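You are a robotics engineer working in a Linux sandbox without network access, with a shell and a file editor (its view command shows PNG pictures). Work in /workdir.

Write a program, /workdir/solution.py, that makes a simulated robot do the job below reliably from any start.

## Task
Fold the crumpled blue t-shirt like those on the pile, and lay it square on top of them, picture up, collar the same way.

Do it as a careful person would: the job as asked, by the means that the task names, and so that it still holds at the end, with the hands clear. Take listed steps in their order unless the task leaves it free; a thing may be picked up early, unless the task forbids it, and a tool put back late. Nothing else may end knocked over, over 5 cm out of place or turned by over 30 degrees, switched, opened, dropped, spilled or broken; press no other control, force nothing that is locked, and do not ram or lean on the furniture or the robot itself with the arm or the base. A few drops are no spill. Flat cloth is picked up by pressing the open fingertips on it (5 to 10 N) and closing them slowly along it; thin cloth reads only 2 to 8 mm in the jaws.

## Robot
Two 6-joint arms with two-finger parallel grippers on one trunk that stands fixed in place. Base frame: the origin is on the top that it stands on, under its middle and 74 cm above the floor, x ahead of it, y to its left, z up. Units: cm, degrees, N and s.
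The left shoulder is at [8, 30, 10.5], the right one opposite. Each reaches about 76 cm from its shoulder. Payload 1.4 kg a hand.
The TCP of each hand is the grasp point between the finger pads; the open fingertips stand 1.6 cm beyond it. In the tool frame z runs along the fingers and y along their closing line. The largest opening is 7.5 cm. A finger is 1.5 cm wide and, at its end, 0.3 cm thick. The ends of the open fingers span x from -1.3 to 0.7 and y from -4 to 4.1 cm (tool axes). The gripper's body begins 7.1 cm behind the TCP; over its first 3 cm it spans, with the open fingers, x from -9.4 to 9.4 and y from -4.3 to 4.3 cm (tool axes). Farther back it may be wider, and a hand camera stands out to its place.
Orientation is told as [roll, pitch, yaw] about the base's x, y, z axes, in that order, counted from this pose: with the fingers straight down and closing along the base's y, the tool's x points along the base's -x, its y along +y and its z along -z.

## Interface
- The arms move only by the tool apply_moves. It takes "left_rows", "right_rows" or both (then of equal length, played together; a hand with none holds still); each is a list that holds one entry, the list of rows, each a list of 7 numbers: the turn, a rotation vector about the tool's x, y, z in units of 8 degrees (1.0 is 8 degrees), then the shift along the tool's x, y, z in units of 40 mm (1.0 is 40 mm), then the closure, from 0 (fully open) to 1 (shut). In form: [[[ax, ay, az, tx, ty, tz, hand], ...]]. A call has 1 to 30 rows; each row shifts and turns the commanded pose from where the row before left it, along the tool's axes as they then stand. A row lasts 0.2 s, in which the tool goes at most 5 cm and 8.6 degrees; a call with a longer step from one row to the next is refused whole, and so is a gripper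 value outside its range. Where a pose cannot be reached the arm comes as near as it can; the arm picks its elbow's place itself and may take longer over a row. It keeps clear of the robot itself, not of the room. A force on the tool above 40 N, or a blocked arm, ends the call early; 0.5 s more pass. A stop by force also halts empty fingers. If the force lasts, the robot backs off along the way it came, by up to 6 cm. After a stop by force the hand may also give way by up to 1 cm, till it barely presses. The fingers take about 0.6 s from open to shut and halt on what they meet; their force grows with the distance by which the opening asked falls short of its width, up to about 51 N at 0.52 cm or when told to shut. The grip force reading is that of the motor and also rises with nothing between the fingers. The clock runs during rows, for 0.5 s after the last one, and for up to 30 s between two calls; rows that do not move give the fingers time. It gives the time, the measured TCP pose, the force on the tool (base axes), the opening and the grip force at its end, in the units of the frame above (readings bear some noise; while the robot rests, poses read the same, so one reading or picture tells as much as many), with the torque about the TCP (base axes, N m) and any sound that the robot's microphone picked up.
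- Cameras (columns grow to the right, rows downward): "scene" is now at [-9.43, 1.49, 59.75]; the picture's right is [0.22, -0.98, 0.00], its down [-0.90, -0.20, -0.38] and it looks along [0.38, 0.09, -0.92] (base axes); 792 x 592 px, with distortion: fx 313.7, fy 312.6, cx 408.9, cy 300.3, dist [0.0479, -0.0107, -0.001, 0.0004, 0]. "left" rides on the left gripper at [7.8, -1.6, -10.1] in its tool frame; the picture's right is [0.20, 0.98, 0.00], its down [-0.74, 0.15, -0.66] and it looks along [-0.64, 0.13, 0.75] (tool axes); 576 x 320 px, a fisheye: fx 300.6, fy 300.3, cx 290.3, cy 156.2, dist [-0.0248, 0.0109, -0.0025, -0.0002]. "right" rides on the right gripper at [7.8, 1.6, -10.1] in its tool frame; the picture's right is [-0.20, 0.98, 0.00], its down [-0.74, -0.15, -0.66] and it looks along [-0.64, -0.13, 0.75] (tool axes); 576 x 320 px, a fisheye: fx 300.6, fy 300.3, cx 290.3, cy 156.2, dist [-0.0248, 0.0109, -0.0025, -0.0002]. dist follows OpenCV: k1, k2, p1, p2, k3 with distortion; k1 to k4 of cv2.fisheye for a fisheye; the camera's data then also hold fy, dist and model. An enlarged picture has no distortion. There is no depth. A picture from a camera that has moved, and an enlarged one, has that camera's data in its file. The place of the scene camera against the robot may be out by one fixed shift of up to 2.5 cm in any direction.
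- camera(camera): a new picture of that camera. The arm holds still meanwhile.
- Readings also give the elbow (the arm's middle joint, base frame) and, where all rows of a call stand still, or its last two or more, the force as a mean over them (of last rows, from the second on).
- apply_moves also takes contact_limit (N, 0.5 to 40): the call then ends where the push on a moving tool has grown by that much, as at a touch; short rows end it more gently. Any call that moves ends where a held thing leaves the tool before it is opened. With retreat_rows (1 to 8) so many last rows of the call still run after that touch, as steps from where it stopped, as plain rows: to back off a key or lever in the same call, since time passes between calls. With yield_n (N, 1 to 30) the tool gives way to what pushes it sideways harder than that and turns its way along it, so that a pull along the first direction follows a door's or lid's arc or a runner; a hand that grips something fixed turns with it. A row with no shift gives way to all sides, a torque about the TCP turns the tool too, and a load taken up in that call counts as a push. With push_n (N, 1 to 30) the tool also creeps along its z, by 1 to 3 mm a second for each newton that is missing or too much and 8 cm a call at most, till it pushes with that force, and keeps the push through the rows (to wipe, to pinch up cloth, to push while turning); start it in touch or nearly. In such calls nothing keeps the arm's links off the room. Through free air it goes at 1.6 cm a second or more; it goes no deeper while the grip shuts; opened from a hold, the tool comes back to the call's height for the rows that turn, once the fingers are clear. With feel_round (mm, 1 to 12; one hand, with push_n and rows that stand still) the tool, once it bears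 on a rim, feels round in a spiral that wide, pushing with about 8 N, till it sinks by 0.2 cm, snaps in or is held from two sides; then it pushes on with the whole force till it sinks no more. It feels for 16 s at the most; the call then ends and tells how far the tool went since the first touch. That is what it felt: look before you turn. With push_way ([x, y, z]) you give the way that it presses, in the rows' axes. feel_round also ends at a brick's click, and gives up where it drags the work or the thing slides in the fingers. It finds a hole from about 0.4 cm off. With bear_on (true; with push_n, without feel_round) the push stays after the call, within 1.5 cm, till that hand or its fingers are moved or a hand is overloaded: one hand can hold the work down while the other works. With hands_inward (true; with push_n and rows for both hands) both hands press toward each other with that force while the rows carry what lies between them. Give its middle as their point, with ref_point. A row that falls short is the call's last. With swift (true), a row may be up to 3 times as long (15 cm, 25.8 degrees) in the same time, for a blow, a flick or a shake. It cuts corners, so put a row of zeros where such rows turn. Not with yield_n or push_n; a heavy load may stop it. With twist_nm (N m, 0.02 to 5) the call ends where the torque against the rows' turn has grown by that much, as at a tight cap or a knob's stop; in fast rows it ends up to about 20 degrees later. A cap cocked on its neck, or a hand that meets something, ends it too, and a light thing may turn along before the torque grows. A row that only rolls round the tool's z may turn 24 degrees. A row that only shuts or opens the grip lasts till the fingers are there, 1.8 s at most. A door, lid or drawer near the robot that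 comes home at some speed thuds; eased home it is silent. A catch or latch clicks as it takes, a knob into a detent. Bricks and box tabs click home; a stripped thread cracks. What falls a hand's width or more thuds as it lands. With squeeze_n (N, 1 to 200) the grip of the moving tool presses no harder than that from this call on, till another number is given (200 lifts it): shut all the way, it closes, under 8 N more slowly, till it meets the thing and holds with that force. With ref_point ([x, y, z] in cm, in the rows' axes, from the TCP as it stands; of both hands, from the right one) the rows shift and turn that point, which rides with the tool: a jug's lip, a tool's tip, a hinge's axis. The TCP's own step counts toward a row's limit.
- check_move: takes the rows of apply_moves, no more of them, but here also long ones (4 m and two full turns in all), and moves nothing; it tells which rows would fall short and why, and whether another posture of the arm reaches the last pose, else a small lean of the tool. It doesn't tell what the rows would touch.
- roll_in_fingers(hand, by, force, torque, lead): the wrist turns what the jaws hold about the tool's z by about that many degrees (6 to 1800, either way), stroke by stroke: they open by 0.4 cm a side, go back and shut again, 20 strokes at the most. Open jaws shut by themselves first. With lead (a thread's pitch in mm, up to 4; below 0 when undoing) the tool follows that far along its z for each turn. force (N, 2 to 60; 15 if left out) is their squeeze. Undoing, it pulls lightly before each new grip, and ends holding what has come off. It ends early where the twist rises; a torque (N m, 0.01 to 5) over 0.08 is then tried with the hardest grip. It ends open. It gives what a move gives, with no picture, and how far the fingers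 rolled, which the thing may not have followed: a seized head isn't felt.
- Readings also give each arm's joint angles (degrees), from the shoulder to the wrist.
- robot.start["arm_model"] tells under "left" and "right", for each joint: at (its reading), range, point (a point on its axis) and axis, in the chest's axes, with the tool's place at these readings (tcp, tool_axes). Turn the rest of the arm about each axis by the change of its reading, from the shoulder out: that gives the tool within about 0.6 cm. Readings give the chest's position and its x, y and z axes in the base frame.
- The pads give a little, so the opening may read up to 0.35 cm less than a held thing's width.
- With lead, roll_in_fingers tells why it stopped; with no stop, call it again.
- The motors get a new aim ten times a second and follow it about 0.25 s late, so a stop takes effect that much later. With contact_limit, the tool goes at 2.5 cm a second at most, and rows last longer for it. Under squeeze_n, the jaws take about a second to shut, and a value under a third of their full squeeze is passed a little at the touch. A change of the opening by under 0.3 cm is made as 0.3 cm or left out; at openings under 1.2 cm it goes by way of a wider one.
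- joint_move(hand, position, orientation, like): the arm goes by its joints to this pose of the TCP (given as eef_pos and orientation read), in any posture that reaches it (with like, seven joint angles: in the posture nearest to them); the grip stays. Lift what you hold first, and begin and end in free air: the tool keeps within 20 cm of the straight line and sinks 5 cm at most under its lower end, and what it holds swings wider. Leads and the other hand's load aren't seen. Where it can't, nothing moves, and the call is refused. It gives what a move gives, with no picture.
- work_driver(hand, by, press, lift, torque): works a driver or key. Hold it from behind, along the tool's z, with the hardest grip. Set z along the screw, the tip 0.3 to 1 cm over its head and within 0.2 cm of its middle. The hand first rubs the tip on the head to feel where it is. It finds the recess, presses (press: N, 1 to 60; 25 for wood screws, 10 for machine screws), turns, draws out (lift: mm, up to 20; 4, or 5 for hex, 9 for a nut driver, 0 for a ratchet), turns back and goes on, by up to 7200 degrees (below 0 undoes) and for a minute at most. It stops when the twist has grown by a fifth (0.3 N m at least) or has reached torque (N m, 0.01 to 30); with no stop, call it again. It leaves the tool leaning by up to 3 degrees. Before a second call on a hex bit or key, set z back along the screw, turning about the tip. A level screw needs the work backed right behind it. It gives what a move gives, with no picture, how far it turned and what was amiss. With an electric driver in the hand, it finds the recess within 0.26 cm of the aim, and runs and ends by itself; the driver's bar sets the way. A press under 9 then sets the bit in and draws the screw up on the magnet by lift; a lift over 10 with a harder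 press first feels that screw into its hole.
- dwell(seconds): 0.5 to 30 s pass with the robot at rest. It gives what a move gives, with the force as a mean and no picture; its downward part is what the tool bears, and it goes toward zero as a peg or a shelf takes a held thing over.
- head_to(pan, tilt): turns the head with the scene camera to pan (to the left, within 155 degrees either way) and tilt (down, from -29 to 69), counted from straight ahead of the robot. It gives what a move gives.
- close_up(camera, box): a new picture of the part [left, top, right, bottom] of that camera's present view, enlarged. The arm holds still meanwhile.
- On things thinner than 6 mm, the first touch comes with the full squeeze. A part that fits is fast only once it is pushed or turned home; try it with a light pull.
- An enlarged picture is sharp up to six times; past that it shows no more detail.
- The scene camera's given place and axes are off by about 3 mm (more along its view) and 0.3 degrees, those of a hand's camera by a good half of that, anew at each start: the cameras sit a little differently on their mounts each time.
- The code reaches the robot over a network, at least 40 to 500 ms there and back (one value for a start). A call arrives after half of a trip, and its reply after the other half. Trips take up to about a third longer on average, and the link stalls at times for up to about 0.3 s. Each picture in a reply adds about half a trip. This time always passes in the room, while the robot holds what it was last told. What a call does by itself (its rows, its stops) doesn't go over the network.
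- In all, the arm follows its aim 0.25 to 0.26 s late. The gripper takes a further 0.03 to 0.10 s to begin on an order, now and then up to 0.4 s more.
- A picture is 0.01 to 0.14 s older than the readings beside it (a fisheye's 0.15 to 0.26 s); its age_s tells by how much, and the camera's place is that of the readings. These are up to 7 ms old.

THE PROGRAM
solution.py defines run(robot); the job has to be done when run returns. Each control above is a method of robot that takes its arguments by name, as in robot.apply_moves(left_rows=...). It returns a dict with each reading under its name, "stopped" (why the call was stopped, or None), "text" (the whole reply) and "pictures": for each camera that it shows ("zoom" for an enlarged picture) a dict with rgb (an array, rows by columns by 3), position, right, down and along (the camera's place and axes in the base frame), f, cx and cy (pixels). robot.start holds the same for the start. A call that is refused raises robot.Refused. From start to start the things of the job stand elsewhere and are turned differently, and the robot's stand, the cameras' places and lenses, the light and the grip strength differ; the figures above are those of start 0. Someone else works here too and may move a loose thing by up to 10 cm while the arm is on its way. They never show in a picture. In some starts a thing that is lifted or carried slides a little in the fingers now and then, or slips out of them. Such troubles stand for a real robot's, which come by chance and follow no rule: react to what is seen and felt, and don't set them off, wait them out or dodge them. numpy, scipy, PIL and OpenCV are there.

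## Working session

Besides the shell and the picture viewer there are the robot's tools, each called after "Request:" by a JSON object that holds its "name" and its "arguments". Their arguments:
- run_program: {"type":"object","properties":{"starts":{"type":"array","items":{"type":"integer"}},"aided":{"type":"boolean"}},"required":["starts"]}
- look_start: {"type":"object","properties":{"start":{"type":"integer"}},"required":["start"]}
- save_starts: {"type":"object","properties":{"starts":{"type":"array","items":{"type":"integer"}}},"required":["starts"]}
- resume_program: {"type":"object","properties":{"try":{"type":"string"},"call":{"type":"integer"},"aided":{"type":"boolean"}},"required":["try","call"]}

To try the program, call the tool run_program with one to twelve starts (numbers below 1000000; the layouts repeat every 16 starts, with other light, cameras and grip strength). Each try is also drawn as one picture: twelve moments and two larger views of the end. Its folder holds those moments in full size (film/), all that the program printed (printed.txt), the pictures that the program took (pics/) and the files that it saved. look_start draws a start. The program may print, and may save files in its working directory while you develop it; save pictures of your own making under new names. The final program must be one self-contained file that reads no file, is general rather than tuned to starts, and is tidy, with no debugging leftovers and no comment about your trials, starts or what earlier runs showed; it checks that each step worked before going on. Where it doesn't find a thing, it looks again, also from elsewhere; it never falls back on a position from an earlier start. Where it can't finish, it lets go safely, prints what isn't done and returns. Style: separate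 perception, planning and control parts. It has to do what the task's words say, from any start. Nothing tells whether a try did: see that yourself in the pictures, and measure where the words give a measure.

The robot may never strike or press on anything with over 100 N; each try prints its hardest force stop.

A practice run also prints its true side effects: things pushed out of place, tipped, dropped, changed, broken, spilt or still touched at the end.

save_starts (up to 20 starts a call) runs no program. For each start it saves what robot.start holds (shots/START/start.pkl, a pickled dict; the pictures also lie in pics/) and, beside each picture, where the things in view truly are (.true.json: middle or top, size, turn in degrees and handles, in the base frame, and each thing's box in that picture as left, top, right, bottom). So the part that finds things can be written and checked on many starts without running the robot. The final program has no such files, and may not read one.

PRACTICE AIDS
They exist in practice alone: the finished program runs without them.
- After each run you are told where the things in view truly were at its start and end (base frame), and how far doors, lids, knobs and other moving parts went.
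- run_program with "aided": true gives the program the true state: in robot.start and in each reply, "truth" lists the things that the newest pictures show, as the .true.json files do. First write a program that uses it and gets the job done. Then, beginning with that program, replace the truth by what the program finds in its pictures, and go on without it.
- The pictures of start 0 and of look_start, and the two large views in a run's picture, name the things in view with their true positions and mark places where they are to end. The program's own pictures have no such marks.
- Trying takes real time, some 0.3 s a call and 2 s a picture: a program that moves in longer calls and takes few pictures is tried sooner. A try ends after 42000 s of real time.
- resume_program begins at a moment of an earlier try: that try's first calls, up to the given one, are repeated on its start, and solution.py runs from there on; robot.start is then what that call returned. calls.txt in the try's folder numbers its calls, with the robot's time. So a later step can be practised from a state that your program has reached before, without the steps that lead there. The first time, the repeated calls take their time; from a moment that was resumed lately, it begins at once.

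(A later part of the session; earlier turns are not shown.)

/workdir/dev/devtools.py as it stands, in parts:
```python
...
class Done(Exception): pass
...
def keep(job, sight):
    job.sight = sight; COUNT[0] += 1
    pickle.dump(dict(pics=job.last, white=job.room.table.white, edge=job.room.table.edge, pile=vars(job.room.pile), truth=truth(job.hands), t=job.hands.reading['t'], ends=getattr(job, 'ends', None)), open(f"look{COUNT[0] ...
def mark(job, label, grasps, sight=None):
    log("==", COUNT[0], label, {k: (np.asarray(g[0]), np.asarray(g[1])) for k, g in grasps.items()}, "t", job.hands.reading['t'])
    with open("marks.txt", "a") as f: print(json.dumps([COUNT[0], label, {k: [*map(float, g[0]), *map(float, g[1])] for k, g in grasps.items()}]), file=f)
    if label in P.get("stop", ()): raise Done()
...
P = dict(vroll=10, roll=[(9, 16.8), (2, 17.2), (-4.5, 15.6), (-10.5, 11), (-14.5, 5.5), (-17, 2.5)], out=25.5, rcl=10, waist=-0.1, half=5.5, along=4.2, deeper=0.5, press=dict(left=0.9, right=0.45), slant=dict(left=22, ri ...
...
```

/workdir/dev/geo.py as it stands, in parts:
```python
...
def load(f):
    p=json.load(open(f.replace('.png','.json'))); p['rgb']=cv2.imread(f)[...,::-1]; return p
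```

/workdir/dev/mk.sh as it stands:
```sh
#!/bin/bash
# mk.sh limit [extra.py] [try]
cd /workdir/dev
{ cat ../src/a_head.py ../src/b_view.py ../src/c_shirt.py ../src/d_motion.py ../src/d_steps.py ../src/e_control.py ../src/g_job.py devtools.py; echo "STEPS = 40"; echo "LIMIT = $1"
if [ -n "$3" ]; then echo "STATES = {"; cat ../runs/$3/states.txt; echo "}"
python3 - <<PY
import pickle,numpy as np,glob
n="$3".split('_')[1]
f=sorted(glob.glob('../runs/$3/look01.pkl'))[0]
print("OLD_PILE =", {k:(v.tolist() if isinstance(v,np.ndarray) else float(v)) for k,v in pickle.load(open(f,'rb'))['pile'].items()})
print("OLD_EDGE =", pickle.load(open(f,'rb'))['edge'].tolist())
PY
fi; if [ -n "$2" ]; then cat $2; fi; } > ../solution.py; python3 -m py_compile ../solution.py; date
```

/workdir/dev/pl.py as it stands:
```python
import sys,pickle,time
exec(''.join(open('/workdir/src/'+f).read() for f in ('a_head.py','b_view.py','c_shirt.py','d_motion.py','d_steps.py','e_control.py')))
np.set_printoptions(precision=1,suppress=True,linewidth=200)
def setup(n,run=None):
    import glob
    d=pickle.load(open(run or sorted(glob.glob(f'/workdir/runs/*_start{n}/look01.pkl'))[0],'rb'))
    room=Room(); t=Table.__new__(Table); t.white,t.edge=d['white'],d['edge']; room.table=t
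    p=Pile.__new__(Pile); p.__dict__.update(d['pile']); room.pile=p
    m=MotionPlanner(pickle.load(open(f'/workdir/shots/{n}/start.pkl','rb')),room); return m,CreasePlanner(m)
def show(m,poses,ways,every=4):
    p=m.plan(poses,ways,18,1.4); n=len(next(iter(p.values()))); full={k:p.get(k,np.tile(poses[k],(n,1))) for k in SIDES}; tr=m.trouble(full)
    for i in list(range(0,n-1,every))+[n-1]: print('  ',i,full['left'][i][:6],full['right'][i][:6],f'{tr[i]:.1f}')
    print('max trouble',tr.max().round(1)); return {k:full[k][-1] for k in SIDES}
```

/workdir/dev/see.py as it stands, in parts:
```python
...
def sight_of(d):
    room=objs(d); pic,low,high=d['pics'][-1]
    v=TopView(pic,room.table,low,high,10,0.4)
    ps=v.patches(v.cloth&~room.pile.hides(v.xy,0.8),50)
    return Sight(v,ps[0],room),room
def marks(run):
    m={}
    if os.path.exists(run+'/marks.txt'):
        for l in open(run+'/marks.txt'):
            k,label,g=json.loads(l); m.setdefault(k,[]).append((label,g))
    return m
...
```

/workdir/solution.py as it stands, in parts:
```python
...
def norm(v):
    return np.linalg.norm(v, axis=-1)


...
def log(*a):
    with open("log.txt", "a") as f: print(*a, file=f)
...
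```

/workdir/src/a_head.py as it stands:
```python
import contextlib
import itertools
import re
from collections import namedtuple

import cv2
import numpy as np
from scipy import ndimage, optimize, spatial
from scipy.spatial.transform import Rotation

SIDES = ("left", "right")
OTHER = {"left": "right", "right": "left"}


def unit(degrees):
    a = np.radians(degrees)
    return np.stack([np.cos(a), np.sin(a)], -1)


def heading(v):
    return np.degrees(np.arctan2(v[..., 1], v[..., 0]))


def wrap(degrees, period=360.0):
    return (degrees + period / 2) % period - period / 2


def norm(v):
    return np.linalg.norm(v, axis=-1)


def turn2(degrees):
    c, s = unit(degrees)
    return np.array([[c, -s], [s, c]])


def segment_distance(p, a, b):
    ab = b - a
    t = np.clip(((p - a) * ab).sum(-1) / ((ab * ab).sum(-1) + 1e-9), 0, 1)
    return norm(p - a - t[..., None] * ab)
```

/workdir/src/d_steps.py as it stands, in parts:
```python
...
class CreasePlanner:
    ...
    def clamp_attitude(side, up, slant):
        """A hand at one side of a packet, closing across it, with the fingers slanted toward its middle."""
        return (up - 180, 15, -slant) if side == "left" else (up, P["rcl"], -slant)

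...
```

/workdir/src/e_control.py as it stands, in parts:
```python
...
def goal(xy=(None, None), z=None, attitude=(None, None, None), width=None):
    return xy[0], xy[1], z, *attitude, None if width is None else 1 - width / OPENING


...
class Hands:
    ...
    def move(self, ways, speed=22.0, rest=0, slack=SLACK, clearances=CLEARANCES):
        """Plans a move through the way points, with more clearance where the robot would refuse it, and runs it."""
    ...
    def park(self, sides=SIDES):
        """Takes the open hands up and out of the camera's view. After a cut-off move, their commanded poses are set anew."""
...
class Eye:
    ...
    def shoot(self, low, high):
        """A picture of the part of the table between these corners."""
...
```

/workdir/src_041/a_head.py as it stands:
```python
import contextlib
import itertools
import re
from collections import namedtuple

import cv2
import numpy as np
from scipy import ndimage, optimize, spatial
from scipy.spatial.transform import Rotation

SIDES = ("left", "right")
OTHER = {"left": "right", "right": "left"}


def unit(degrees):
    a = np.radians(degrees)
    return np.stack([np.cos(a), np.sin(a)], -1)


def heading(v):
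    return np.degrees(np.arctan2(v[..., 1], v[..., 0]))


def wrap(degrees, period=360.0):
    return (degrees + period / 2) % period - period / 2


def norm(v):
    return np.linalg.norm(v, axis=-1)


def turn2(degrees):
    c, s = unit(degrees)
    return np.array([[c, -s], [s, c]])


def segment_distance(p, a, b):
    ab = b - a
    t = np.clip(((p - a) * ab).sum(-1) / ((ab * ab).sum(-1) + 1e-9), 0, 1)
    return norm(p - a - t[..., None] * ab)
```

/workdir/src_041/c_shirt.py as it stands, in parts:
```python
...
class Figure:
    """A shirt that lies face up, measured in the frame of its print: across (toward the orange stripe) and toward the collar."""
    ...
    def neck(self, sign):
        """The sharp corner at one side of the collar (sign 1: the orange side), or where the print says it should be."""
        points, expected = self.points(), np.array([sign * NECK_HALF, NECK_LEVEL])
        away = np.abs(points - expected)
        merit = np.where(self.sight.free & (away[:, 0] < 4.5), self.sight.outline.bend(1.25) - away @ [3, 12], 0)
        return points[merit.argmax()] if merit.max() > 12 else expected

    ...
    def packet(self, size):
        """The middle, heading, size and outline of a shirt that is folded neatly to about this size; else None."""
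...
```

View /workdir/pics/t.png

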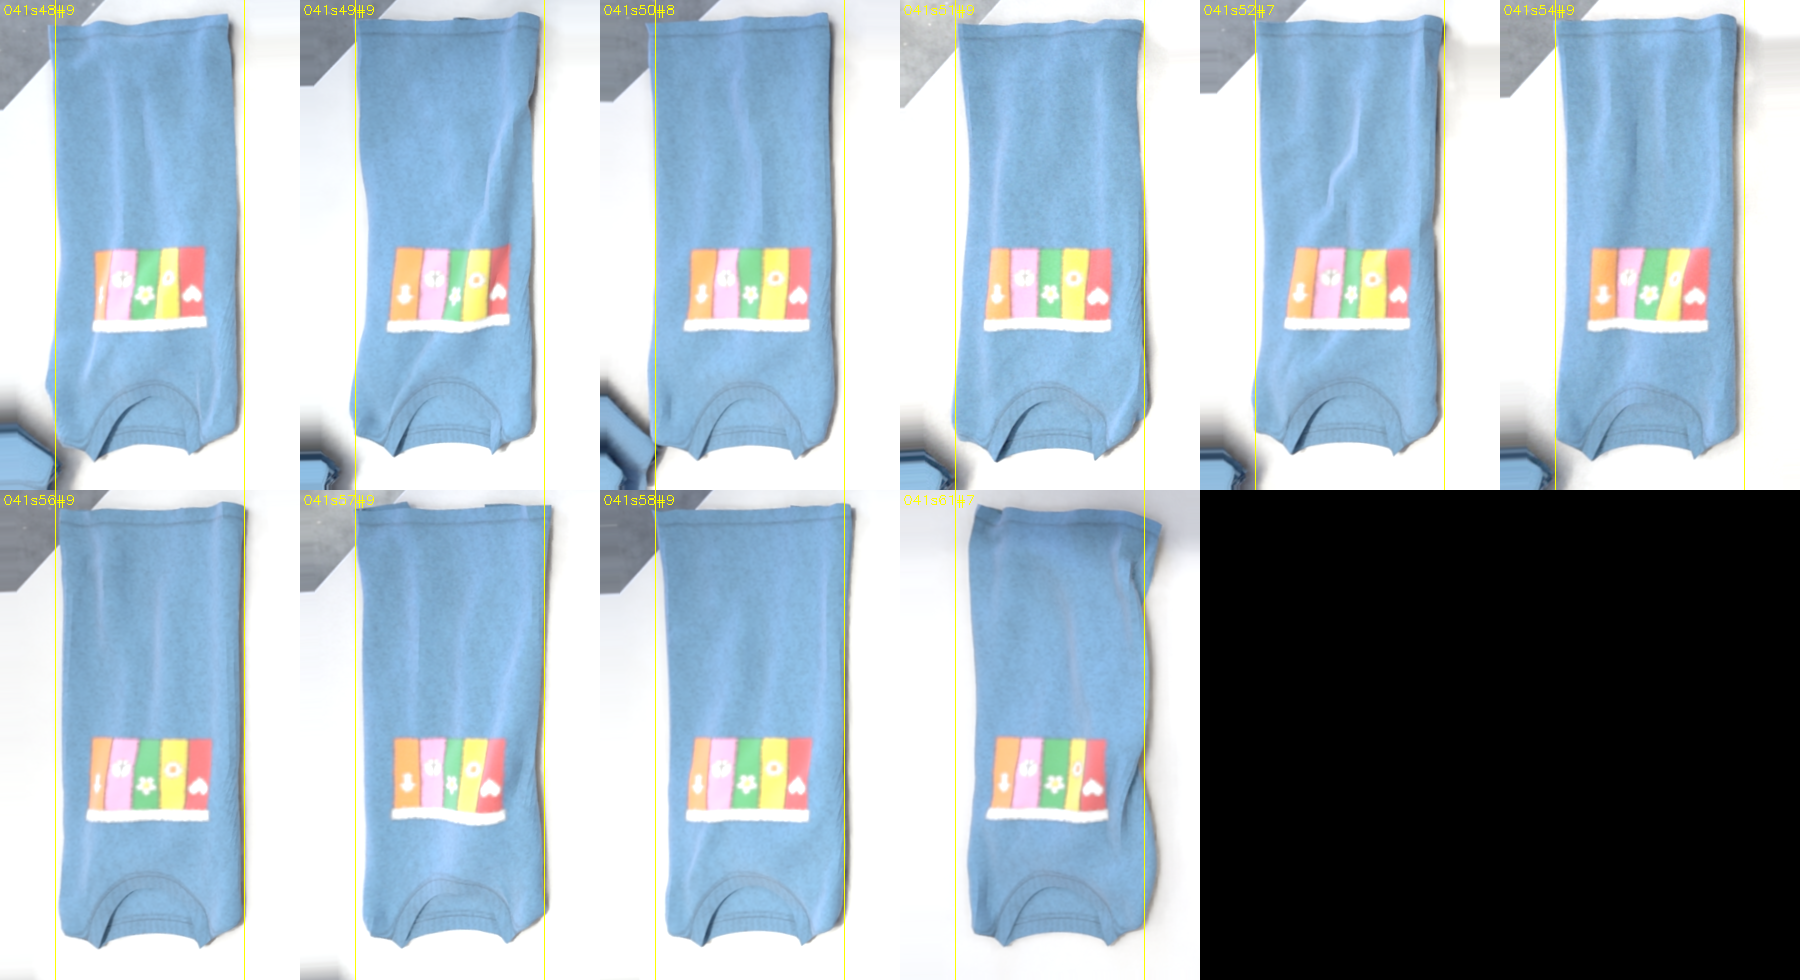

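View /workdir/pics/t2.png

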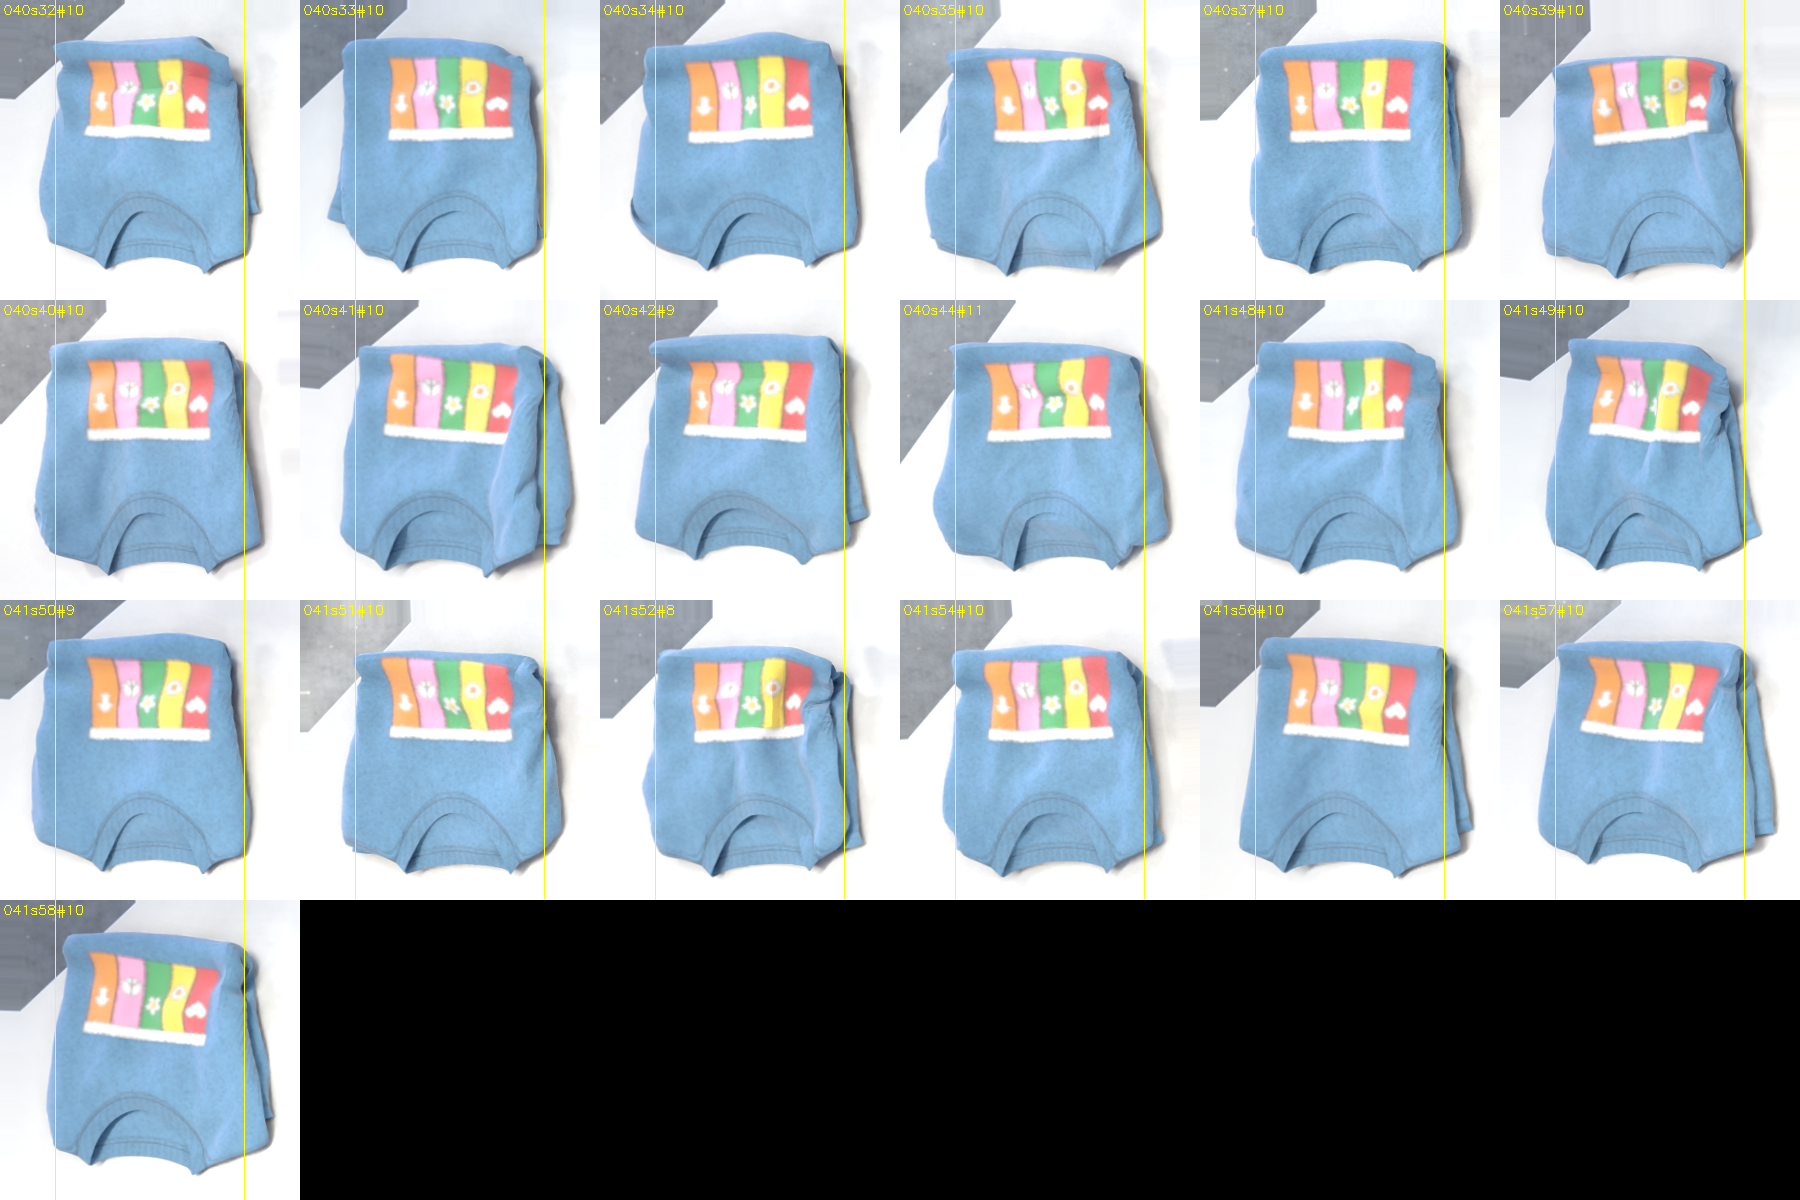

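```bash
cd /workdir; cat > dev/y.py <<'E'
STATES = {}
P["inspect"] = 0
P["scoop"] = 7.3
def snap(job): pass
def shot(job):
    pile = job.room.pile
    job.eye.shoot(*job.AREA); job.eye.shoot(pile.centre - 22, pile.centre + 22); keep(job, None); mark(job, "review", {})
def inspect(job):
    h, pile = job.hands, job.room.pile
    def at(x, y, z): return {side: goal(pile.centre + pile.axes @ [sign * x, y], pile.height + z, job.steps.clamp_attitude(side, pile.up, slant), 0.0) for side, sign, slant in zip(SIDES, (1, -1), (20, 40))}
    def go(pts, speed): h.move({side: [at(*p)[side] for p in pts] for side in SIDES}, speed=speed)
    for y, z in ((-7.5, 0.3), (-1, 0.3)):
        go([(4, y, 9), (4, y, 4)], 22)
        go([(4, y, z)], 8)
        go([(6.3, y, z)], 4)
        go([(6.5, y, 5)], 8)
        h.park(); shot(job)
    raise Done()
E
bash dev/mk.sh 200 y.py 041_start48; cat > /tmp/p.py <<'E'
exec(open('/workdir/dev/pl.py').read())
exec(open('/workdir/dev/devtools.py').read().split('\n')[[i for i,l in enumerate(open('/workdir/dev/devtools.py').read().split('\n')) if l.startswith('P = ')][0]])
m,s=setup(0,'/workdir/runs/041_start48/look01.pkl'); pile=m.room.pile
poses={'left':np.array([25,34.7,20.5,14,20,0,.5]),'right':np.array([25.6,-30,20.5,0,20,0,.5])}
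def at(x, y, z): return {side: goal(pile.centre + pile.axes @ [sign * x, y], pile.height + z, s.clamp_attitude(side, pile.up, slant), 0.0) for side, sign, slant in zip(SIDES, (1, -1), (20, 40))}
for y in (-7.5,-1):
    show(m,poses,{side:[at(*p)[side] for p in [(4,y,9),(4,y,4),(4,y,.3),(6.3,y,.3)]] for side in SIDES},6)
E
python3 /tmp/p.py
```

```text
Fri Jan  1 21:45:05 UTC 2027
   0 [25.4 34.5 20.4 13.1 19.9 -0.3] [ 25.9 -29.3  20.4   2.1  19.8  -0.6] 0.0
   6 [33.4 29.7 18.2 -4.9 18.4 -6.4] [ 32.  -16.1  18.2  43.3  16.8 -12.8] 0.0
   12 [ 41.9  24.6  15.8 -23.9  17.4 -12.6] [ 38.5  -2.   15.8  87.2  13.5 -25.8] 0.0
   18 [ 50.1  19.6  13.5 -46.2  20.3  -6.1] [ 44.7  11.6  13.5 126.5   9.3 -48.6] 0.0
   24 [ 52.5  20.3   4.5 -53.5  25.2 -19.7] [ 44.2  12.    4.5 124.3   8.5 -40.2] 0.0
   25 [ 52.8  20.6   4.5 -51.2  24.6 -19.9] [ 43.9  11.7   4.5 126.5   8.7 -40. ] 0.0
max trouble 0.0
   0 [25.4 34.5 20.4 13.  19.9 -0.3] [ 25.8 -29.2  20.4   2.2  19.8  -0.7] 0.0
   6 [32.1 31.1 18.1 -5.3 18.4 -6.5] [ 30.6 -14.3  18.1  44.2  16.7 -13.1] 0.0
   12 [ 39.2  27.4  15.7 -24.7  17.5 -12.6] [ 35.7   1.6  15.7  89.1  13.4 -26.5] 0.0
   18 [ 46.2  23.8  13.3 -53.6  19.8  -7. ] [ 40.7  17.1  13.3 125.5   9.  -50.7] 0.0
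   24 [ 48.2  25.2   4.5 -53.2  18.9 -19.9] [ 39.3  16.3   4.5 127.9   9.2 -40. ] 0.0
max trouble 0.0
```

Request:
{"name": "resume_program", "arguments": {"try": "041_start48", "call": 108, "aided": true}}

```text
start 48: the program ran to its end; ended at 297 s after 51 calls; force stops 0; side effects: none; picture: runs/045_start48/film.png
truly, at the start (base frame, cm): blue t-shirt middle [20.4, -3.6, 2.4], its own corners (two of the hem, then the upper outer ends) [[18.2, -5.6, 0.1], [20.7, -5.6, 0.1], [23.6, 0.8, 0.1], [22.9, -11.4, 0.7]], the middle of its top edge [17.5, 1.7, 1.0], 23% lying open; folded blue t-shirt middle [42.7, 21.7, 3.1], turned 46.0 degrees; folded blue t-shirt middle [43.3, 22.2, 1.0], turned 44.0 degrees
truly, at the end (base frame, cm): blue t-shirt middle [43.2, 19.4, 5.4], its own corners (two of the hem, then the upper outer ends) [[33.8, 21.8, 4.3], [41.1, 30.0, 4.8], [42.2, 22.3, 5.3], [42.0, 24.3, 4.7]], the middle of its top edge [36.3, 28.4, 4.3], 30% lying open; folded blue t-shirt middle [42.7, 21.7, 3.1], turned 46.0 degrees; folded blue t-shirt middle [43.3, 22.2, 1.0], turned 44.0 degrees
```

```bash
cd /workdir; python3 dev/st.py '045*'; grep -E "^\[|top" runs/045_start48/log.txt | cut -c1-170 | sed -E 's/.*(open .*)/        \1/' | paste - - | tail -26 | cut -c1-200; python3 - <<'E'
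from PIL import Image; import glob
z=sorted(glob.glob('/workdir/runs/045_start48/pics/*_zoom.png'))[-5::2]
W=Image.new('RGB',(600*3,500))
for i,f in enumerate(z): W.paste(Image.open(f).crop((150,20,750,520)),(600*i,0))
W.save('/workdir/pics/t.png')
E
```

```text
/045_start48 2 True over 0.1 turn -0.9 off [-2.12 -0.23] size [11.58  7.88] | true c [-1.21 -1.56] corners [[-10.3, 8.0], [-11.1, -9.3], [6.0, -11.9], [10.3, 7.6]] top 8.7
/045_start48 3 True over 0.6 turn -4.3 off [-2.67 -0.13] size [11.92  7.46] | true c [-1.35 -1.56] corners [[-10.4, 8.1], [-11.6, -9.8], [6.3, -11.9], [10.2, 7.4]] top 8.0
/045_start48 4 True over 0.5 turn -4.4 off [-2.75  0.12] size [11.72  7.82] | true c [-1.35 -1.56] corners [[-10.4, 8.2], [-11.5, -9.7], [6.3, -11.9], [10.3, 7.4]] top 7.9
[park>move] t=210.4 w=3 | l [24.9 34.7 20.5] e[-0.1  0.  -0. ] a[14 20  0] F-1.1 w3.96 | r [ 25.6 -30.1  20.5] e[ 0.1 -0.1 -0. ] a[ 0 20  0] F-1.6 w4.03 	        open 0.29 top 4.4
[run>survey] t=211.4 w=3 | l [24.9 34.7 20.4] e[-0.   0.  -0.1] a[14 20  0] F-0.7 w3.96 | r [ 25.6 -30.1  20.5] e[ 0.1 -0.1 -0. ] a[ 0 20  0] F-1.1 w4.03 	        open 0.29 top 4.4
[run>survey] t=212.5 w=4 | l [24.9 34.7 20.4] e[-0.   0.  -0.1] a[14 20  0] F-0.8 w3.96 | r [ 25.6 -30.   20.5] e[ 0.1 -0.   0. ] a[ 0 20  0] F-0.2 w4.03 	        open 0.29 top 4.4
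[clamp>move] t=221.8 w=13 | l [33.1 -1.1  3.9] e[0.3 0.  0.6] a[-85  16 -21] F0.4 w7.26 | r [15.  -2.4  3.8] e[0.1 0.1 0. ] a[ 98  16 -22] F-0.5 w7.23 	        open 0.29 top 4.4
[clamp>slide] t=223.5 w=21 | l [33.  -1.3  1.7] e[ 0.3 -0.1  1.5] a[-85  16 -21] F6.8 w7.23 | r [15.1 -2.1  1.9] e[0.  0.3 1.5] a[ 98  16 -22] F12.2 w7.19 	        open 0.29 top 4.4
[clamp>slide] t=232.4 w=124 | l [30.2 -1.8  0.9] e[ 0.7 -0.3  1.3] a[-85  16 -21] F6.0 w0.69 | r [19.3 -1.4  1.2] e[0.2 0.9 1. ] a[ 98  16 -22] F5.5 w0.96 	        open 0.25 top 4.5
[clamp>slide] t=233.8 w=144 | l [30.2 -1.7  0.9] e[ 0.7 -0.3  1.2] a[-85  16 -21] F4.9 w0.69 | r [19.3 -1.4  1.3] e[0.3 0.8 1. ] a[ 98  16 -22] F4.3 w0.82 	        open 0.25 top 4.5
[stack>move] t=238.0 w=198 | l [30.9 -9.2 20.5] e[-0.9  0.1 -0.9] a[-84  30   2] F0.3 w0.66 | r [ 18.5 -10.2  20.7] e[ 0.1  0.1 -0.6] a[ 94  10 -45] F-1.9 w0.79 	        open 0.18 top 23.1
[stack>move] t=242.8 w=318 | l [52.8 19.8 22.1] e[-0.7 -0.9  0.1] a[-45  25  17] F-1.4 w0.63 | r [43.8 11.1 22. ] e[-0.3 -0.1 -0. ] a[135  10 -55] F-1.2 w0.79 	        open 0.17 top 25.0
[stack>move] t=247.0 w=477 | l [44.8 28.9  6.3] e[-0.  -0.5  0.6] a[-45  15 -20] F0.9 w0.63 | r [35.8 20.   6.7] e[0.5 0.1 1. ] a[135  10 -45] F0.3 w0.79 	        open 0.26 top 9.3
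[unclamp>move] t=250.5 w=512 | l [48.2 32.7  7.5] e[-0.2 -0.2  0.2] a[-43  19 -16] F-1.5 w3.27 | r [32.6 17.   8. ] e[ 0.2 -0.  -0.6] a[135  10 -45] F-0.6 w3.93 	        open 0.28 top 8.7
[park>move] t=256.2 w=516 | l [25.2 34.6 20.5] e[ 0.3 -0.1 -0. ] a[14 20  0] F0.0 w3.96 | r [ 25.6 -30.   20.1] e[ 0.1 -0.  -0.4] a[ 0 20  0] F-1.0 w3.93 	        open 0.28 top 8.7
[go>move] t=263.4 w=524 | l [51.1 19.1  8. ] e[-0.1  0.1 -0.2] a[-47  18  -2] F-1.7 w0.0 | r [45.4 13.5  9.2] e[-0.1  0.2  1. ] a[134   9 -56] F1.2 w0.0 	        open 0.28 top 8.7
[go>move] t=265.9 w=563 | l [51.1 18.9  5.4] e[-0.1 -0.1  0.9] a[-64  28 -19] F1.1 w0.0 | r [45.8 13.5  5.7] e[0.2 0.1 1.2] a[114   8 -40] F-0.5 w0.0 	        open 0.28 top 8.5
[go>move] t=268.3 w=671 | l [52.1 19.7  5.3] e[-0.7 -0.9  0.8] a[-42  20 -20] F0.8 w0.0 | r [44.7 12.8  5.5] e[0.8 1.1 1. ] a[135  10 -40] F0.5 w0.0 	        open 0.29 top 7.9
[go>move] t=270.6 w=740 | l [52.7 20.7  8.3] e[-0.2 -0.  -0.9] a[-42  22 -15] F-0.1 w0.0 | r [43.6 11.5  8. ] e[-0.1 -0.1 -1.2] a[135  10 -40] F-1.3 w0.0 	        open 0.3 top 8.0
[park>move] t=276.4 w=757 | l [25.2 34.7 20.6] e[ 0.3 -0.   0.1] a[14 20  0] F0.4 w4.03 | r [ 25.9 -30.   20.7] e[0.4 0.  0.2] a[ 0 20  0] F1.2 w3.99 	        open 0.3 top 8.0
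[go>move] t=283.2 w=768 | l [46.6 23.7  7.8] e[-0.   0.1 -0.4] a[-48  16  -3] F1.6 w0.0 | r [41.1 17.9  9.2] e[ 0.2 -0.1  1. ] a[133   9 -56] F2.5 w0.0 	        open 0.3 top 8.0
[go>move] t=285.7 w=821 | l [46.4 23.4  5.2] e[-0.2 -0.2  0.7] a[-65  22 -19] F0.2 w0.0 | r [41.4 18.   5.8] e[0.4 0.  1.3] a[116   9 -40] F0.2 w0.0 	        open 0.29 top 8.1
[go>move] t=287.9 w=906 | l [47.4 24.3  5.2] e[-0.8 -0.9  0.7] a[-45  15 -20] F0.6 w0.0 | r [40.1 17.2  5.7] e[0.8 0.9 1.2] a[135  10 -40] F2.5 w0.0 	        open 0.29 top 8.0
[go>move] t=290.1 w=965 | l [48.2 25.2  8.3] e[-0.2 -0.2 -0.9] a[-43  19 -17] F-0.1 w0.0 | r [39.2 15.9  7.9] e[ 0.1 -0.2 -1.3] a[135  10 -40] F-1.2 w0.0 	        open 0.3 top 7.9
[park>move] t=295.8 w=971 | l [25.3 34.7 20.5] e[ 0.3 -0.   0. ] a[14 20  0] F1.4 w4.03 | r [ 25.9 -30.   20.7] e[0.4 0.1 0.2] a[ 0 20  0] F1.5 w3.96 	        open 0.3 top 7.9
```

View /workdir/pics/t.png

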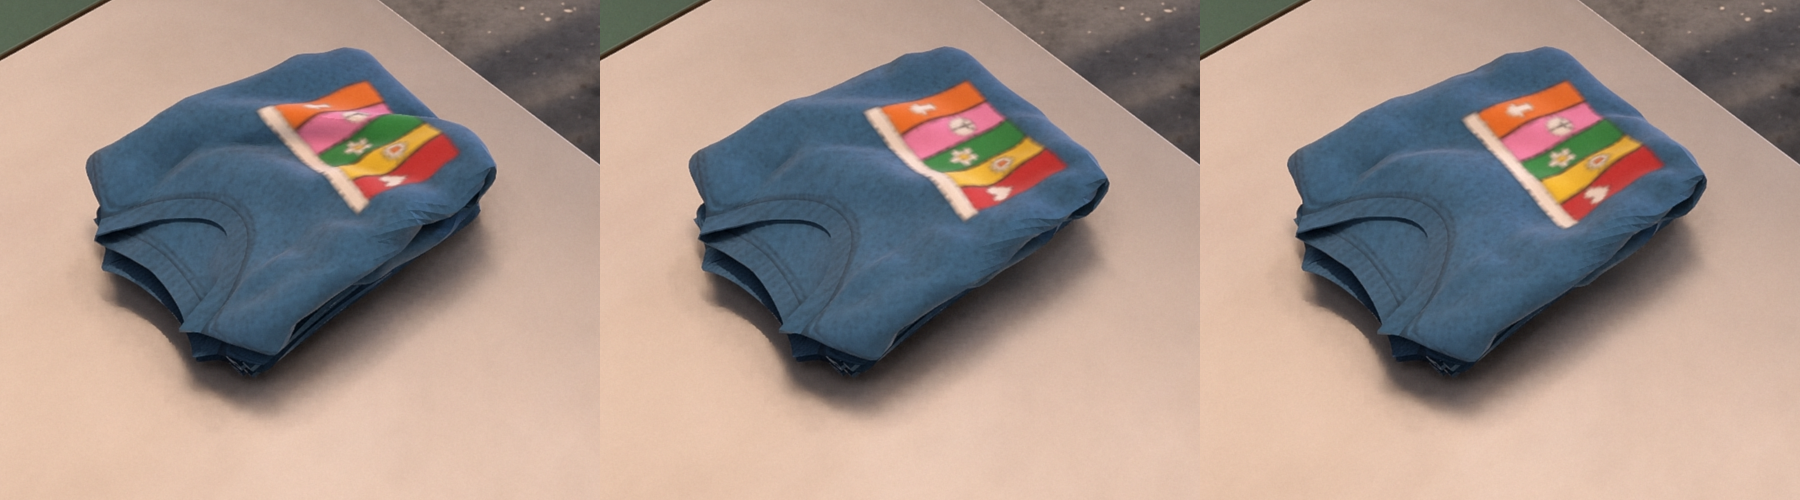

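```bash
cd /workdir; cat > dev/bias.py <<'E'
import sys
args=sys.argv[1:]; sys.argv=sys.argv[:1]
src=open('/workdir/dev/see.py').read().split("if __name__")[0]; exec(src)
np.set_printoptions(precision=1,suppress=True,linewidth=200)
rows=[]
for pat in args[0].split(','):
  for r in sorted(glob.glob('/workdir/runs/'+pat),key=lambda r:[int(x) for x in re.findall(r'\d+',r)]):
    last=None
    for k,ms in marks(r).items():
      l=ms[0][0]
      if l=='packet' and last!=l:
        d=pickle.load(open(f'{r}/look{k:02d}.pkl','rb')); s,room=sight_of(d); F=Figure(s); pk=F.packet(room.pile.size); t=d['truth']
        if pk and t:
            A=turn2(pk.up-90); C=(np.array(t['corners'])[:,:2]-pk.centre)@A; Z=np.array(t['corners'])[:,2]; N=(np.array(t['neck'][:2])-pk.centre)@A
            o=np.argsort(C[:,1]); bot,top=[i[np.argsort(C[i,0])] for i in (o[:2],o[2:])]
            row=[*pk.size,C[bot,0].mean(),C[top,0].mean(),C[bot,1].mean(),*N,np.diff(C[bot,1])[0],np.diff(C[top,1])[0],wrap(s.print.up-pk.up),*((s.print.centre-pk.centre)@A),*Z[bot],*Z[top]]
            rows.append(row); print(r[-11:],np.array(row))
      last=l
print('size(2) foldX openX foldY neck(2) foldSkew openSkew printTurn print(2) Zbot Ztop'); print('mean',np.mean(rows,0)); print('std ',np.std(rows,0))
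E
cat dev/per.py | head -8 | cut -c1-200; python3 dev/bias.py '040*,041*'; python3 dev/st.py '040*' | cut -c1-200
```

```text
import sys,glob,os,json,time,pickle,re; sys.path.insert(0,'/workdir/dev')
from geo import load
exec(''.join(open('/workdir/src/'+f).read() for f in ('a_head.py','b_view.py','c_shirt.py') if os.path.exists('/workdir/src/'+f)))
np.set_printoptions(precision=2,suppress=True,linewidth=200)
def ld(f):
    p=load(f); return {k:(np.array(v) if isinstance(v,list) else v) for k,v in p.items()}
def img(v,gain=220): return np.ascontiguousarray(np.clip(v.colour[...,::-1]*gain,0,255).astype(np.uint8))
def edge(im,m,col): im[m&~morph(m,cv2.MORPH_ERODE,1)]=col
040_start32 [19.  23.  -0.6 -0.2 -9.6 -0.5 10.2 -1.2 -1.4 -3.8  0.1 -5.6  3.   1.1  1.1  2.3]
040_start33 [18.5 23.  -0.7  0.7 -9.7 -1.1 10.5 -1.1 -2.8 -1.  -0.9 -5.5  2.2  2.5  1.   1. ]
040_start34 [20.1 23.1 -0.4 -1.4 -9.6 -1.4 10.2  1.5 -0.   0.1 -0.4 -5.4  2.8  2.1  1.   1.9]
040_start35 [19.1 22.2 -0.5 -0.7 -9.4 -1.6 10.3 -0.3  0.   1.3 -0.9 -6.3  2.7  1.7  1.   1.1]
040_start37 [ 19.5  23.   -0.9   0.1 -10.2  -0.5  10.4   0.4  -1.1   2.2   1.   -5.8   2.5   2.4   2.2   0.9]
040_start39 [17.4 21.7 -0.4  0.7 -9.3 -2.9  9.5  0.9 -1.6  2.9 -0.3 -6.9  2.9  1.   2.5  0.2]
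040_start40 [ 19.2  23.4  -0.2  -0.8 -10.8  -1.2  10.6   0.3  -1.4   0.   -0.3  -5.7   2.6   1.8   0.8   0.2]
040_start41 [ 20.6  22.9  -0.9  -1.1 -10.3   0.9   9.9  -0.5   0.5  -5.4   0.8  -6.1   2.3   2.3   1.6   2.8]
040_start42 [ 19.5  22.7  -0.4   0.3 -10.2   0.4   9.8   0.6  -1.2  -1.6   0.3  -5.    3.4   2.3   1.3   2.2]
040_start44 [ 19.6  22.4  -0.3  -1.7 -10.   -1.5  10.1  -0.5   1.2   1.4   0.1  -5.7   1.4   2.3   1.    2.5]
041_start48 [19.1 22.9 -1.7 -0.5 -9.5 -0.6 10.3 -1.7  0.3 -2.  -0.4 -5.7  3.3  2.6  1.4  0.8]
041_start49 [17.3 22.6 -1.1 -1.2 -9.2  0.2 10.5 -2.8  1.2 -6.   0.2 -5.6  3.4  2.1  0.3  1.8]
041_start50 [ 19.5  23.5  -1.1  -0.7 -10.4  -1.7  10.7   0.3  -1.4  -4.3  -1.   -5.4   2.4   3.    1.1   2. ]
041_start51 [19.3 21.8 -0.5 -0.1 -9.3 -1.1 10.2  0.8  0.5 -2.   0.3 -6.3  2.7  1.8  1.1  1.1]
041_start52 [19.1 22.7 -0.3 -0.5 -9.3 -0.9 10.3 -0.7 -0.1  0.1  0.6 -6.2  3.6  1.4  0.6  0.4]
041_start54 [18.9 22.8 -0.4 -0.9 -9.9 -0.9  9.9 -0.4  0.9  0.6  0.3 -6.2  3.1  2.4  0.3  0.8]
041_start56 [ 19.4  23.5  -1.2  -0.8 -10.7   1.1  10.4  -0.8  -0.3  -7.8   0.8  -5.8   2.9   2.5   1.1   3.8]
041_start57 [ 20.3  22.8  -0.7  -0.5 -10.2   1.3   9.8  -0.4   0.1  -5.3   0.8  -5.7   3.1   2.7   0.6   1.8]
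041_start58 [ 19.6  23.7  -1.3  -1.  -10.4   1.4  10.3  -1.9   0.4  -7.7   0.9  -5.5   1.9   2.9   0.5   2.3]
size(2) foldX openX foldY neck(2) foldSkew openSkew printTurn print(2) Zbot Ztop
mean [19.2 22.8 -0.7 -0.5 -9.9 -0.6 10.2 -0.4 -0.3 -2.   0.1 -5.8  2.7  2.2  1.1  1.6]
std  [0.8 0.5 0.4 0.6 0.5 1.1 0.3 1.  1.1 3.2 0.6 0.4 0.5 0.5 0.6 0.9]
/040_start32 12 True over 4.3 turn -0.9 off [-0.79 -0.57] size [10.02  8.84] | true c [-1.3  -3.62] corners [[-7.3, 9.5], [-13.5, -10.1], [9.9, -7.4], [8.9, 8.2]] top 10.4
/040_start33 11 True over 1.1 turn 2.4 off [-1.09 -0.58] size [11.6   8.34] | true c [ 0.83 -1.83] corners [[-8.1, 9.0], [-8.1, -10.7], [9.1, -11.4], [8.1, 9.4]] top 8.4
/040_start34 12 True over 2.5 turn 17.0 off [-4.57 -0.89] size [10.48  8.4 ] | true c [-2.52 -3.45] corners [[7.0, 6.3], [-9.8, 10.2], [-11.2, -11.3], [5.3, -12.4]] top 8.8
/040_start35 13 True over 1.9 turn 5.9 off [-0.63 -1.31] size [11.8   7.62] | true c [ 0.59 -1.63] corners [[9.6, 7.9], [-6.4, 9.3], [-8.1, -10.6], [9.1, -10.4]] top 8.8
/040_start37 11 True over 0.4 turn 8.2 off [-1.79  0.02] size [12.09  8.48] | true c [-1.75 -0.75] corners [[9.2, 8.7], [-9.7, 10.8], [-10.1, -10.7], [7.4, -8.5]] top 9.2
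/040_start39 11 True over 0.0 turn 1.4 off [-2.   -1.72] size [12.68  7.27] | true c [ 0.3  -1.75] corners [[-7.6, 9.5], [-9.4, -10.7], [8.1, -11.4], [10.2, 7.6]] top 7.9
/040_start40 11 True over 2.6 turn 2.7 off [-0.01  0.69] size [12.21  8.  ] | true c [ 1.3  -0.37] corners [[9.3, 10.2], [-8.0, 9.8], [-6.9, -10.8], [10.6, -9.4]] top 8.2
/040_start41 11 True over 0.7 turn -5.1 off [-0.64 -1.14] size [12.79  8.05] | true c [-0.48 -2.08] corners [[9.4, 6.7], [-8.7, 8.9], [-10.5, -10.1], [7.4, -12.5]] top 8.5
/040_start44 12 True over 3.0 turn 6.4 off [2.65 0.82] size [12.19  8.1 ] | true c [2.63 0.14] corners [[10.3, 11.2], [-8.2, 8.9], [-5.5, -10.1], [12.1, -8.5]] top 7.8
```

```bash
cd /workdir; cat > dev/hv.py <<'E'
import sys,re,glob,pickle,numpy as np
np.set_printoptions(precision=1,suppress=True,linewidth=220,sign=' ',floatmode='fixed')
def arr(s): return np.array(s.replace(',',' ').replace('[',' ').replace(']',' ').split(),float)
rows=[]
for r in sorted(sum([glob.glob('/workdir/runs/'+p) for p in sys.argv[1].split(',')],[]),key=lambda r:[int(x) for x in re.findall(r'\d+',r)]):
    T=open(r+'/log.txt').read()
    if ' strip {' not in T: continue
    k=T.index(' strip {'); head=T[k:T.index('\n',k)]; g=[arr(x) for x in re.findall(r'array\((\[[^]]*\])\)',head)]
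    mid=(g[0]+g[2])/2; u=(g[2]-g[0]); u/=np.linalg.norm(u); A=np.array([u,[-u[1],u[0]]]).T
    L=T[k:].split('\n'); out=[]; n=0
    for a,b in zip(L,L[1:]):
        if a.startswith('=='): break
        if not a.startswith('[') or 'H[' not in b: continue
        name=a[1:a.index(']')]
        l,rr=[arr(x) for x in re.findall(r'\| [lr] (\[[^]]*\])',a)]
        H=arr(re.search(r'H(\[\[.*?\]\])',b).group(1)).reshape(2,3); N=arr(re.search(r'N(\[.*?\])',b).group(1))
        f=lambda p:(p[...,:2]-mid)@A
        d=f(l)-f(rr); row=[f((l+rr)/2)[0],np.degrees(np.arctan2(d[1],d[0])),f(H).mean(0)[0],f(N)[0]]
        if name=='pinch>press_and_close': out=[row]
        if name=='halve>move' and len(out)<3: out.append(row)
    if len(out)==3: rows.append(np.ravel(out)); print(r[-11:],mid,f'{np.degrees(np.arctan2(u[1],u[0])):5.1f}',*[np.array(o) for o in out],'| neck-hem',round(out[2][3]-out[2][2]-out[0][3]+out[0][2],1),'hem-hand',round(out[2][2]-out[2][0]-out[0][2],1),'neck-hand',round(out[2][3]-out[2][0]-out[0][3],1))
print('each: handX handTurn hemX neckX'); print(np.mean(rows,0).reshape(3,4)); print(np.std(rows,0).reshape(3,4))
E
python3 dev/hv.py '040*,041*'; grep "^P = " runs/040_start32/solution.py | cut -c1-900
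```

```text
040_start32 [ 22.2   0.2]  -0.4 [-0.2 -2.2 -0.2 -0.4] [ 3.3  3.1  1.9  0.7] [ 2.8 -0.5  2.1  1.3] | neck-hem -0.7 hem-hand -0.5 neck-hand -1.1
040_start33 [ 24.1   2.8]  -1.7 [ 0.0 -0.5  1.1 -0.0] [ 1.6  2.2  3.2  0.2] [ 1.2 -0.8  3.0 -0.4] | neck-hem -2.2 hem-hand 0.7 neck-hand -1.5
040_start34 [ 23.1   0.5]   0.4 [-0.1 -7.5 -0.0  1.4] [ 2.5  1.6  2.3  2.2] [ 2.4 -0.4  3.3  1.7] | neck-hem -3.0 hem-hand 0.9 neck-hand -2.1
040_start35 [ 22.8   2.0]  -6.0 [-0.1  1.3  0.9 -1.0] [ 2.5  0.5  2.7 -0.5] [ 2.7 -0.5  4.0  1.1] | neck-hem -1.0 hem-hand 0.4 neck-hand -0.6
040_start37 [ 25.1   2.6]  -2.5 [-0.0 -6.6  0.1  2.0] [ 0.6  1.8  1.3  2.4] [ 0.4 -2.3  0.5  0.2] | neck-hem -2.1 hem-hand -0.0 neck-hand -2.2
040_start39 [ 24.1   3.6]  -3.3 [ 0.1 -1.6  1.0 -1.9] [ 1.6  1.5  2.3 -2.1] [ 1.4 -0.3  2.4 -1.9] | neck-hem -1.5 hem-hand 0.0 neck-hand -1.4
040_start40 [ 26.9   5.3]  -4.0 [ 0.1 -3.0  0.1 -0.3] [-0.2  2.3  0.4 -1.7] [-0.1 -0.2  1.5 -1.5] | neck-hem -2.6 hem-hand 1.4 neck-hand -1.2
040_start41 [ 28.0   6.0]  -3.5 [ 0.2 -4.7  0.0  0.4] [ 0.0  1.8 -0.4  0.4] [-0.1 -1.9 -3.5 -1.3] | neck-hem 1.8 hem-hand -3.4 neck-hand -1.6
040_start42 [ 27.6   5.5]  -2.2 [ 0.2 -1.0 -0.4  0.1] [ 0.0  2.2  0.0  0.6] [-0.1 -1.9 -0.1  0.5] | neck-hem 0.1 hem-hand 0.4 neck-hand 0.5
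040_start44 [ 23.2   2.4]  -3.2 [-0.1  4.1 -0.7  0.4] [ 2.3  1.9  2.5  1.3] [ 2.4  0.6  3.8  3.3] | neck-hem -1.6 hem-hand 2.0 neck-hand 0.4
041_start48 [ 22.0   0.2]  -2.6 [-0.2  0.9  0.3 -0.5] [ 3.4  3.0  1.3  1.2] [ 3.3 -0.3  1.2  1.3] | neck-hem 0.9 hem-hand -2.4 neck-hand -1.5
041_start49 [ 23.7   3.0]  -0.9 [-0.1 -3.3  1.3 -0.2] [ 1.9  1.4  0.8  0.1] [ 1.4 -2.2  0.9 -0.8] | neck-hem -0.2 hem-hand -1.8 neck-hand -2.0
041_start50 [ 23.6   1.1]   0.9 [ 0.0 -6.2  1.3  0.5] [ 2.1  3.4  3.9  2.8] [ 1.9 -0.9  2.7 -0.2] | neck-hem -2.1 hem-hand -0.5 neck-hand -2.6
041_start51 [ 23.5   2.9]  -3.5 [ 0.0  2.6  0.6 -0.7] [ 2.2  3.5  2.7  0.9] [ 2.0 -0.3  2.6  1.1] | neck-hem -0.3 hem-hand 0.0 neck-hand -0.2
041_start52 [ 24.1   2.5]  -1.3 [-0.0  0.4  0.5  0.2] [ 1.3  3.1  2.0  0.2] [ 1.3  0.9  1.9 -0.1] | neck-hem -1.7 hem-hand 0.1 neck-hand -1.6
041_start54 [ 24.2   3.1]  -2.3 [ 0.1  0.4  0.8  0.5] [ 1.4  1.0  1.1  0.8] [ 1.1  0.5  1.6  1.3] | neck-hem -0.1 hem-hand -0.2 neck-hand -0.3
041_start56 [ 27.6   5.7]  -2.6 [ 0.1 -1.0 -0.8  1.3] [-0.1  2.6 -0.7  0.6] [ 0.0 -0.7 -0.8  0.3] | neck-hem -1.1 hem-hand 0.0 neck-hand -1.0
041_start57 [ 28.6   6.8]  -3.5 [ 0.2 -6.4 -0.4  1.1] [-0.0  1.4 -1.1  0.6] [ 0.0 -1.1 -2.4 -0.8] | neck-hem 0.2 hem-hand -2.1 neck-hand -1.9
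041_start58 [ 27.4   5.6]  -3.1 [ 0.2 -1.1 -0.4  1.0] [-0.1  2.7 -0.1  1.0] [ 0.1 -1.1 -0.6  0.9] | neck-hem -0.0 hem-hand -0.3 neck-hand -0.3
041_start61 [ 25.5   1.1]  -1.3 [-0.1 -3.3 -1.9  0.7] [ 0.1  0.9 -1.3 -0.8] [-0.2 -1.6 -0.0  0.6] | neck-hem -2.0 hem-hand 2.1 neck-hand 0.1
each: handX handTurn hemX neckX
[[ 0.0 -1.9  0.2  0.2]
 [ 1.3  2.1  1.2  0.5]
 [ 1.2 -0.7  1.2  0.3]]
[[ 0.1  3.1  0.8  0.9]
 [ 1.2  0.8  1.5  1.2]
 [ 1.1  0.9  1.9  1.2]]
P = dict(vroll=10, roll=[(9, 16.8), (2, 17.2), (-4.5, 15.6), (-10.5, 11), (-14.5, 5.5), (-17, 2.5)], out=25.5, rcl=10, waist=-0.1, half=5.5, along=3.5, slant=dict(left=22, right=28), low=1.5, widen=0.6, shift=np.array([0.5, 0.3]), slide=dict(left=np.zeros(2), right=np.array([0.3, 0.2])), unclamp=dict(right=[(0, 0, 1.5), (0, 0, 3), (0.5, 0, 3.5), (3.5, 0.1, 3.5), (5.5, 1, 3.5)], left=[(0.7, 0, 1.5), (1.6, 0, 3), (3.2, 0.1, 3), (4.5, 0.6, 3), (6.5, 1.0, 3)]), near=(6.9, 7.6), far=(7.5, 8.4), slack=(14, 11, 24), topen=4.6, taway=1.5, tstretch=0.8, tuck1=[(30.5, 33), (25.5, 21.5), (9, 4.5), (4.5, 2.0), (0.5, 1.2)], tuck2=[(14, 15.5), (6.5, 4.6), (3, 2.0), (-1.0, 1.2)], inset=2.2, rlean=42, llean=-10, open=7.0, vcarry=16, vlay=11, release=3.0, stretch=0.8, snap=0, force=None)
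```

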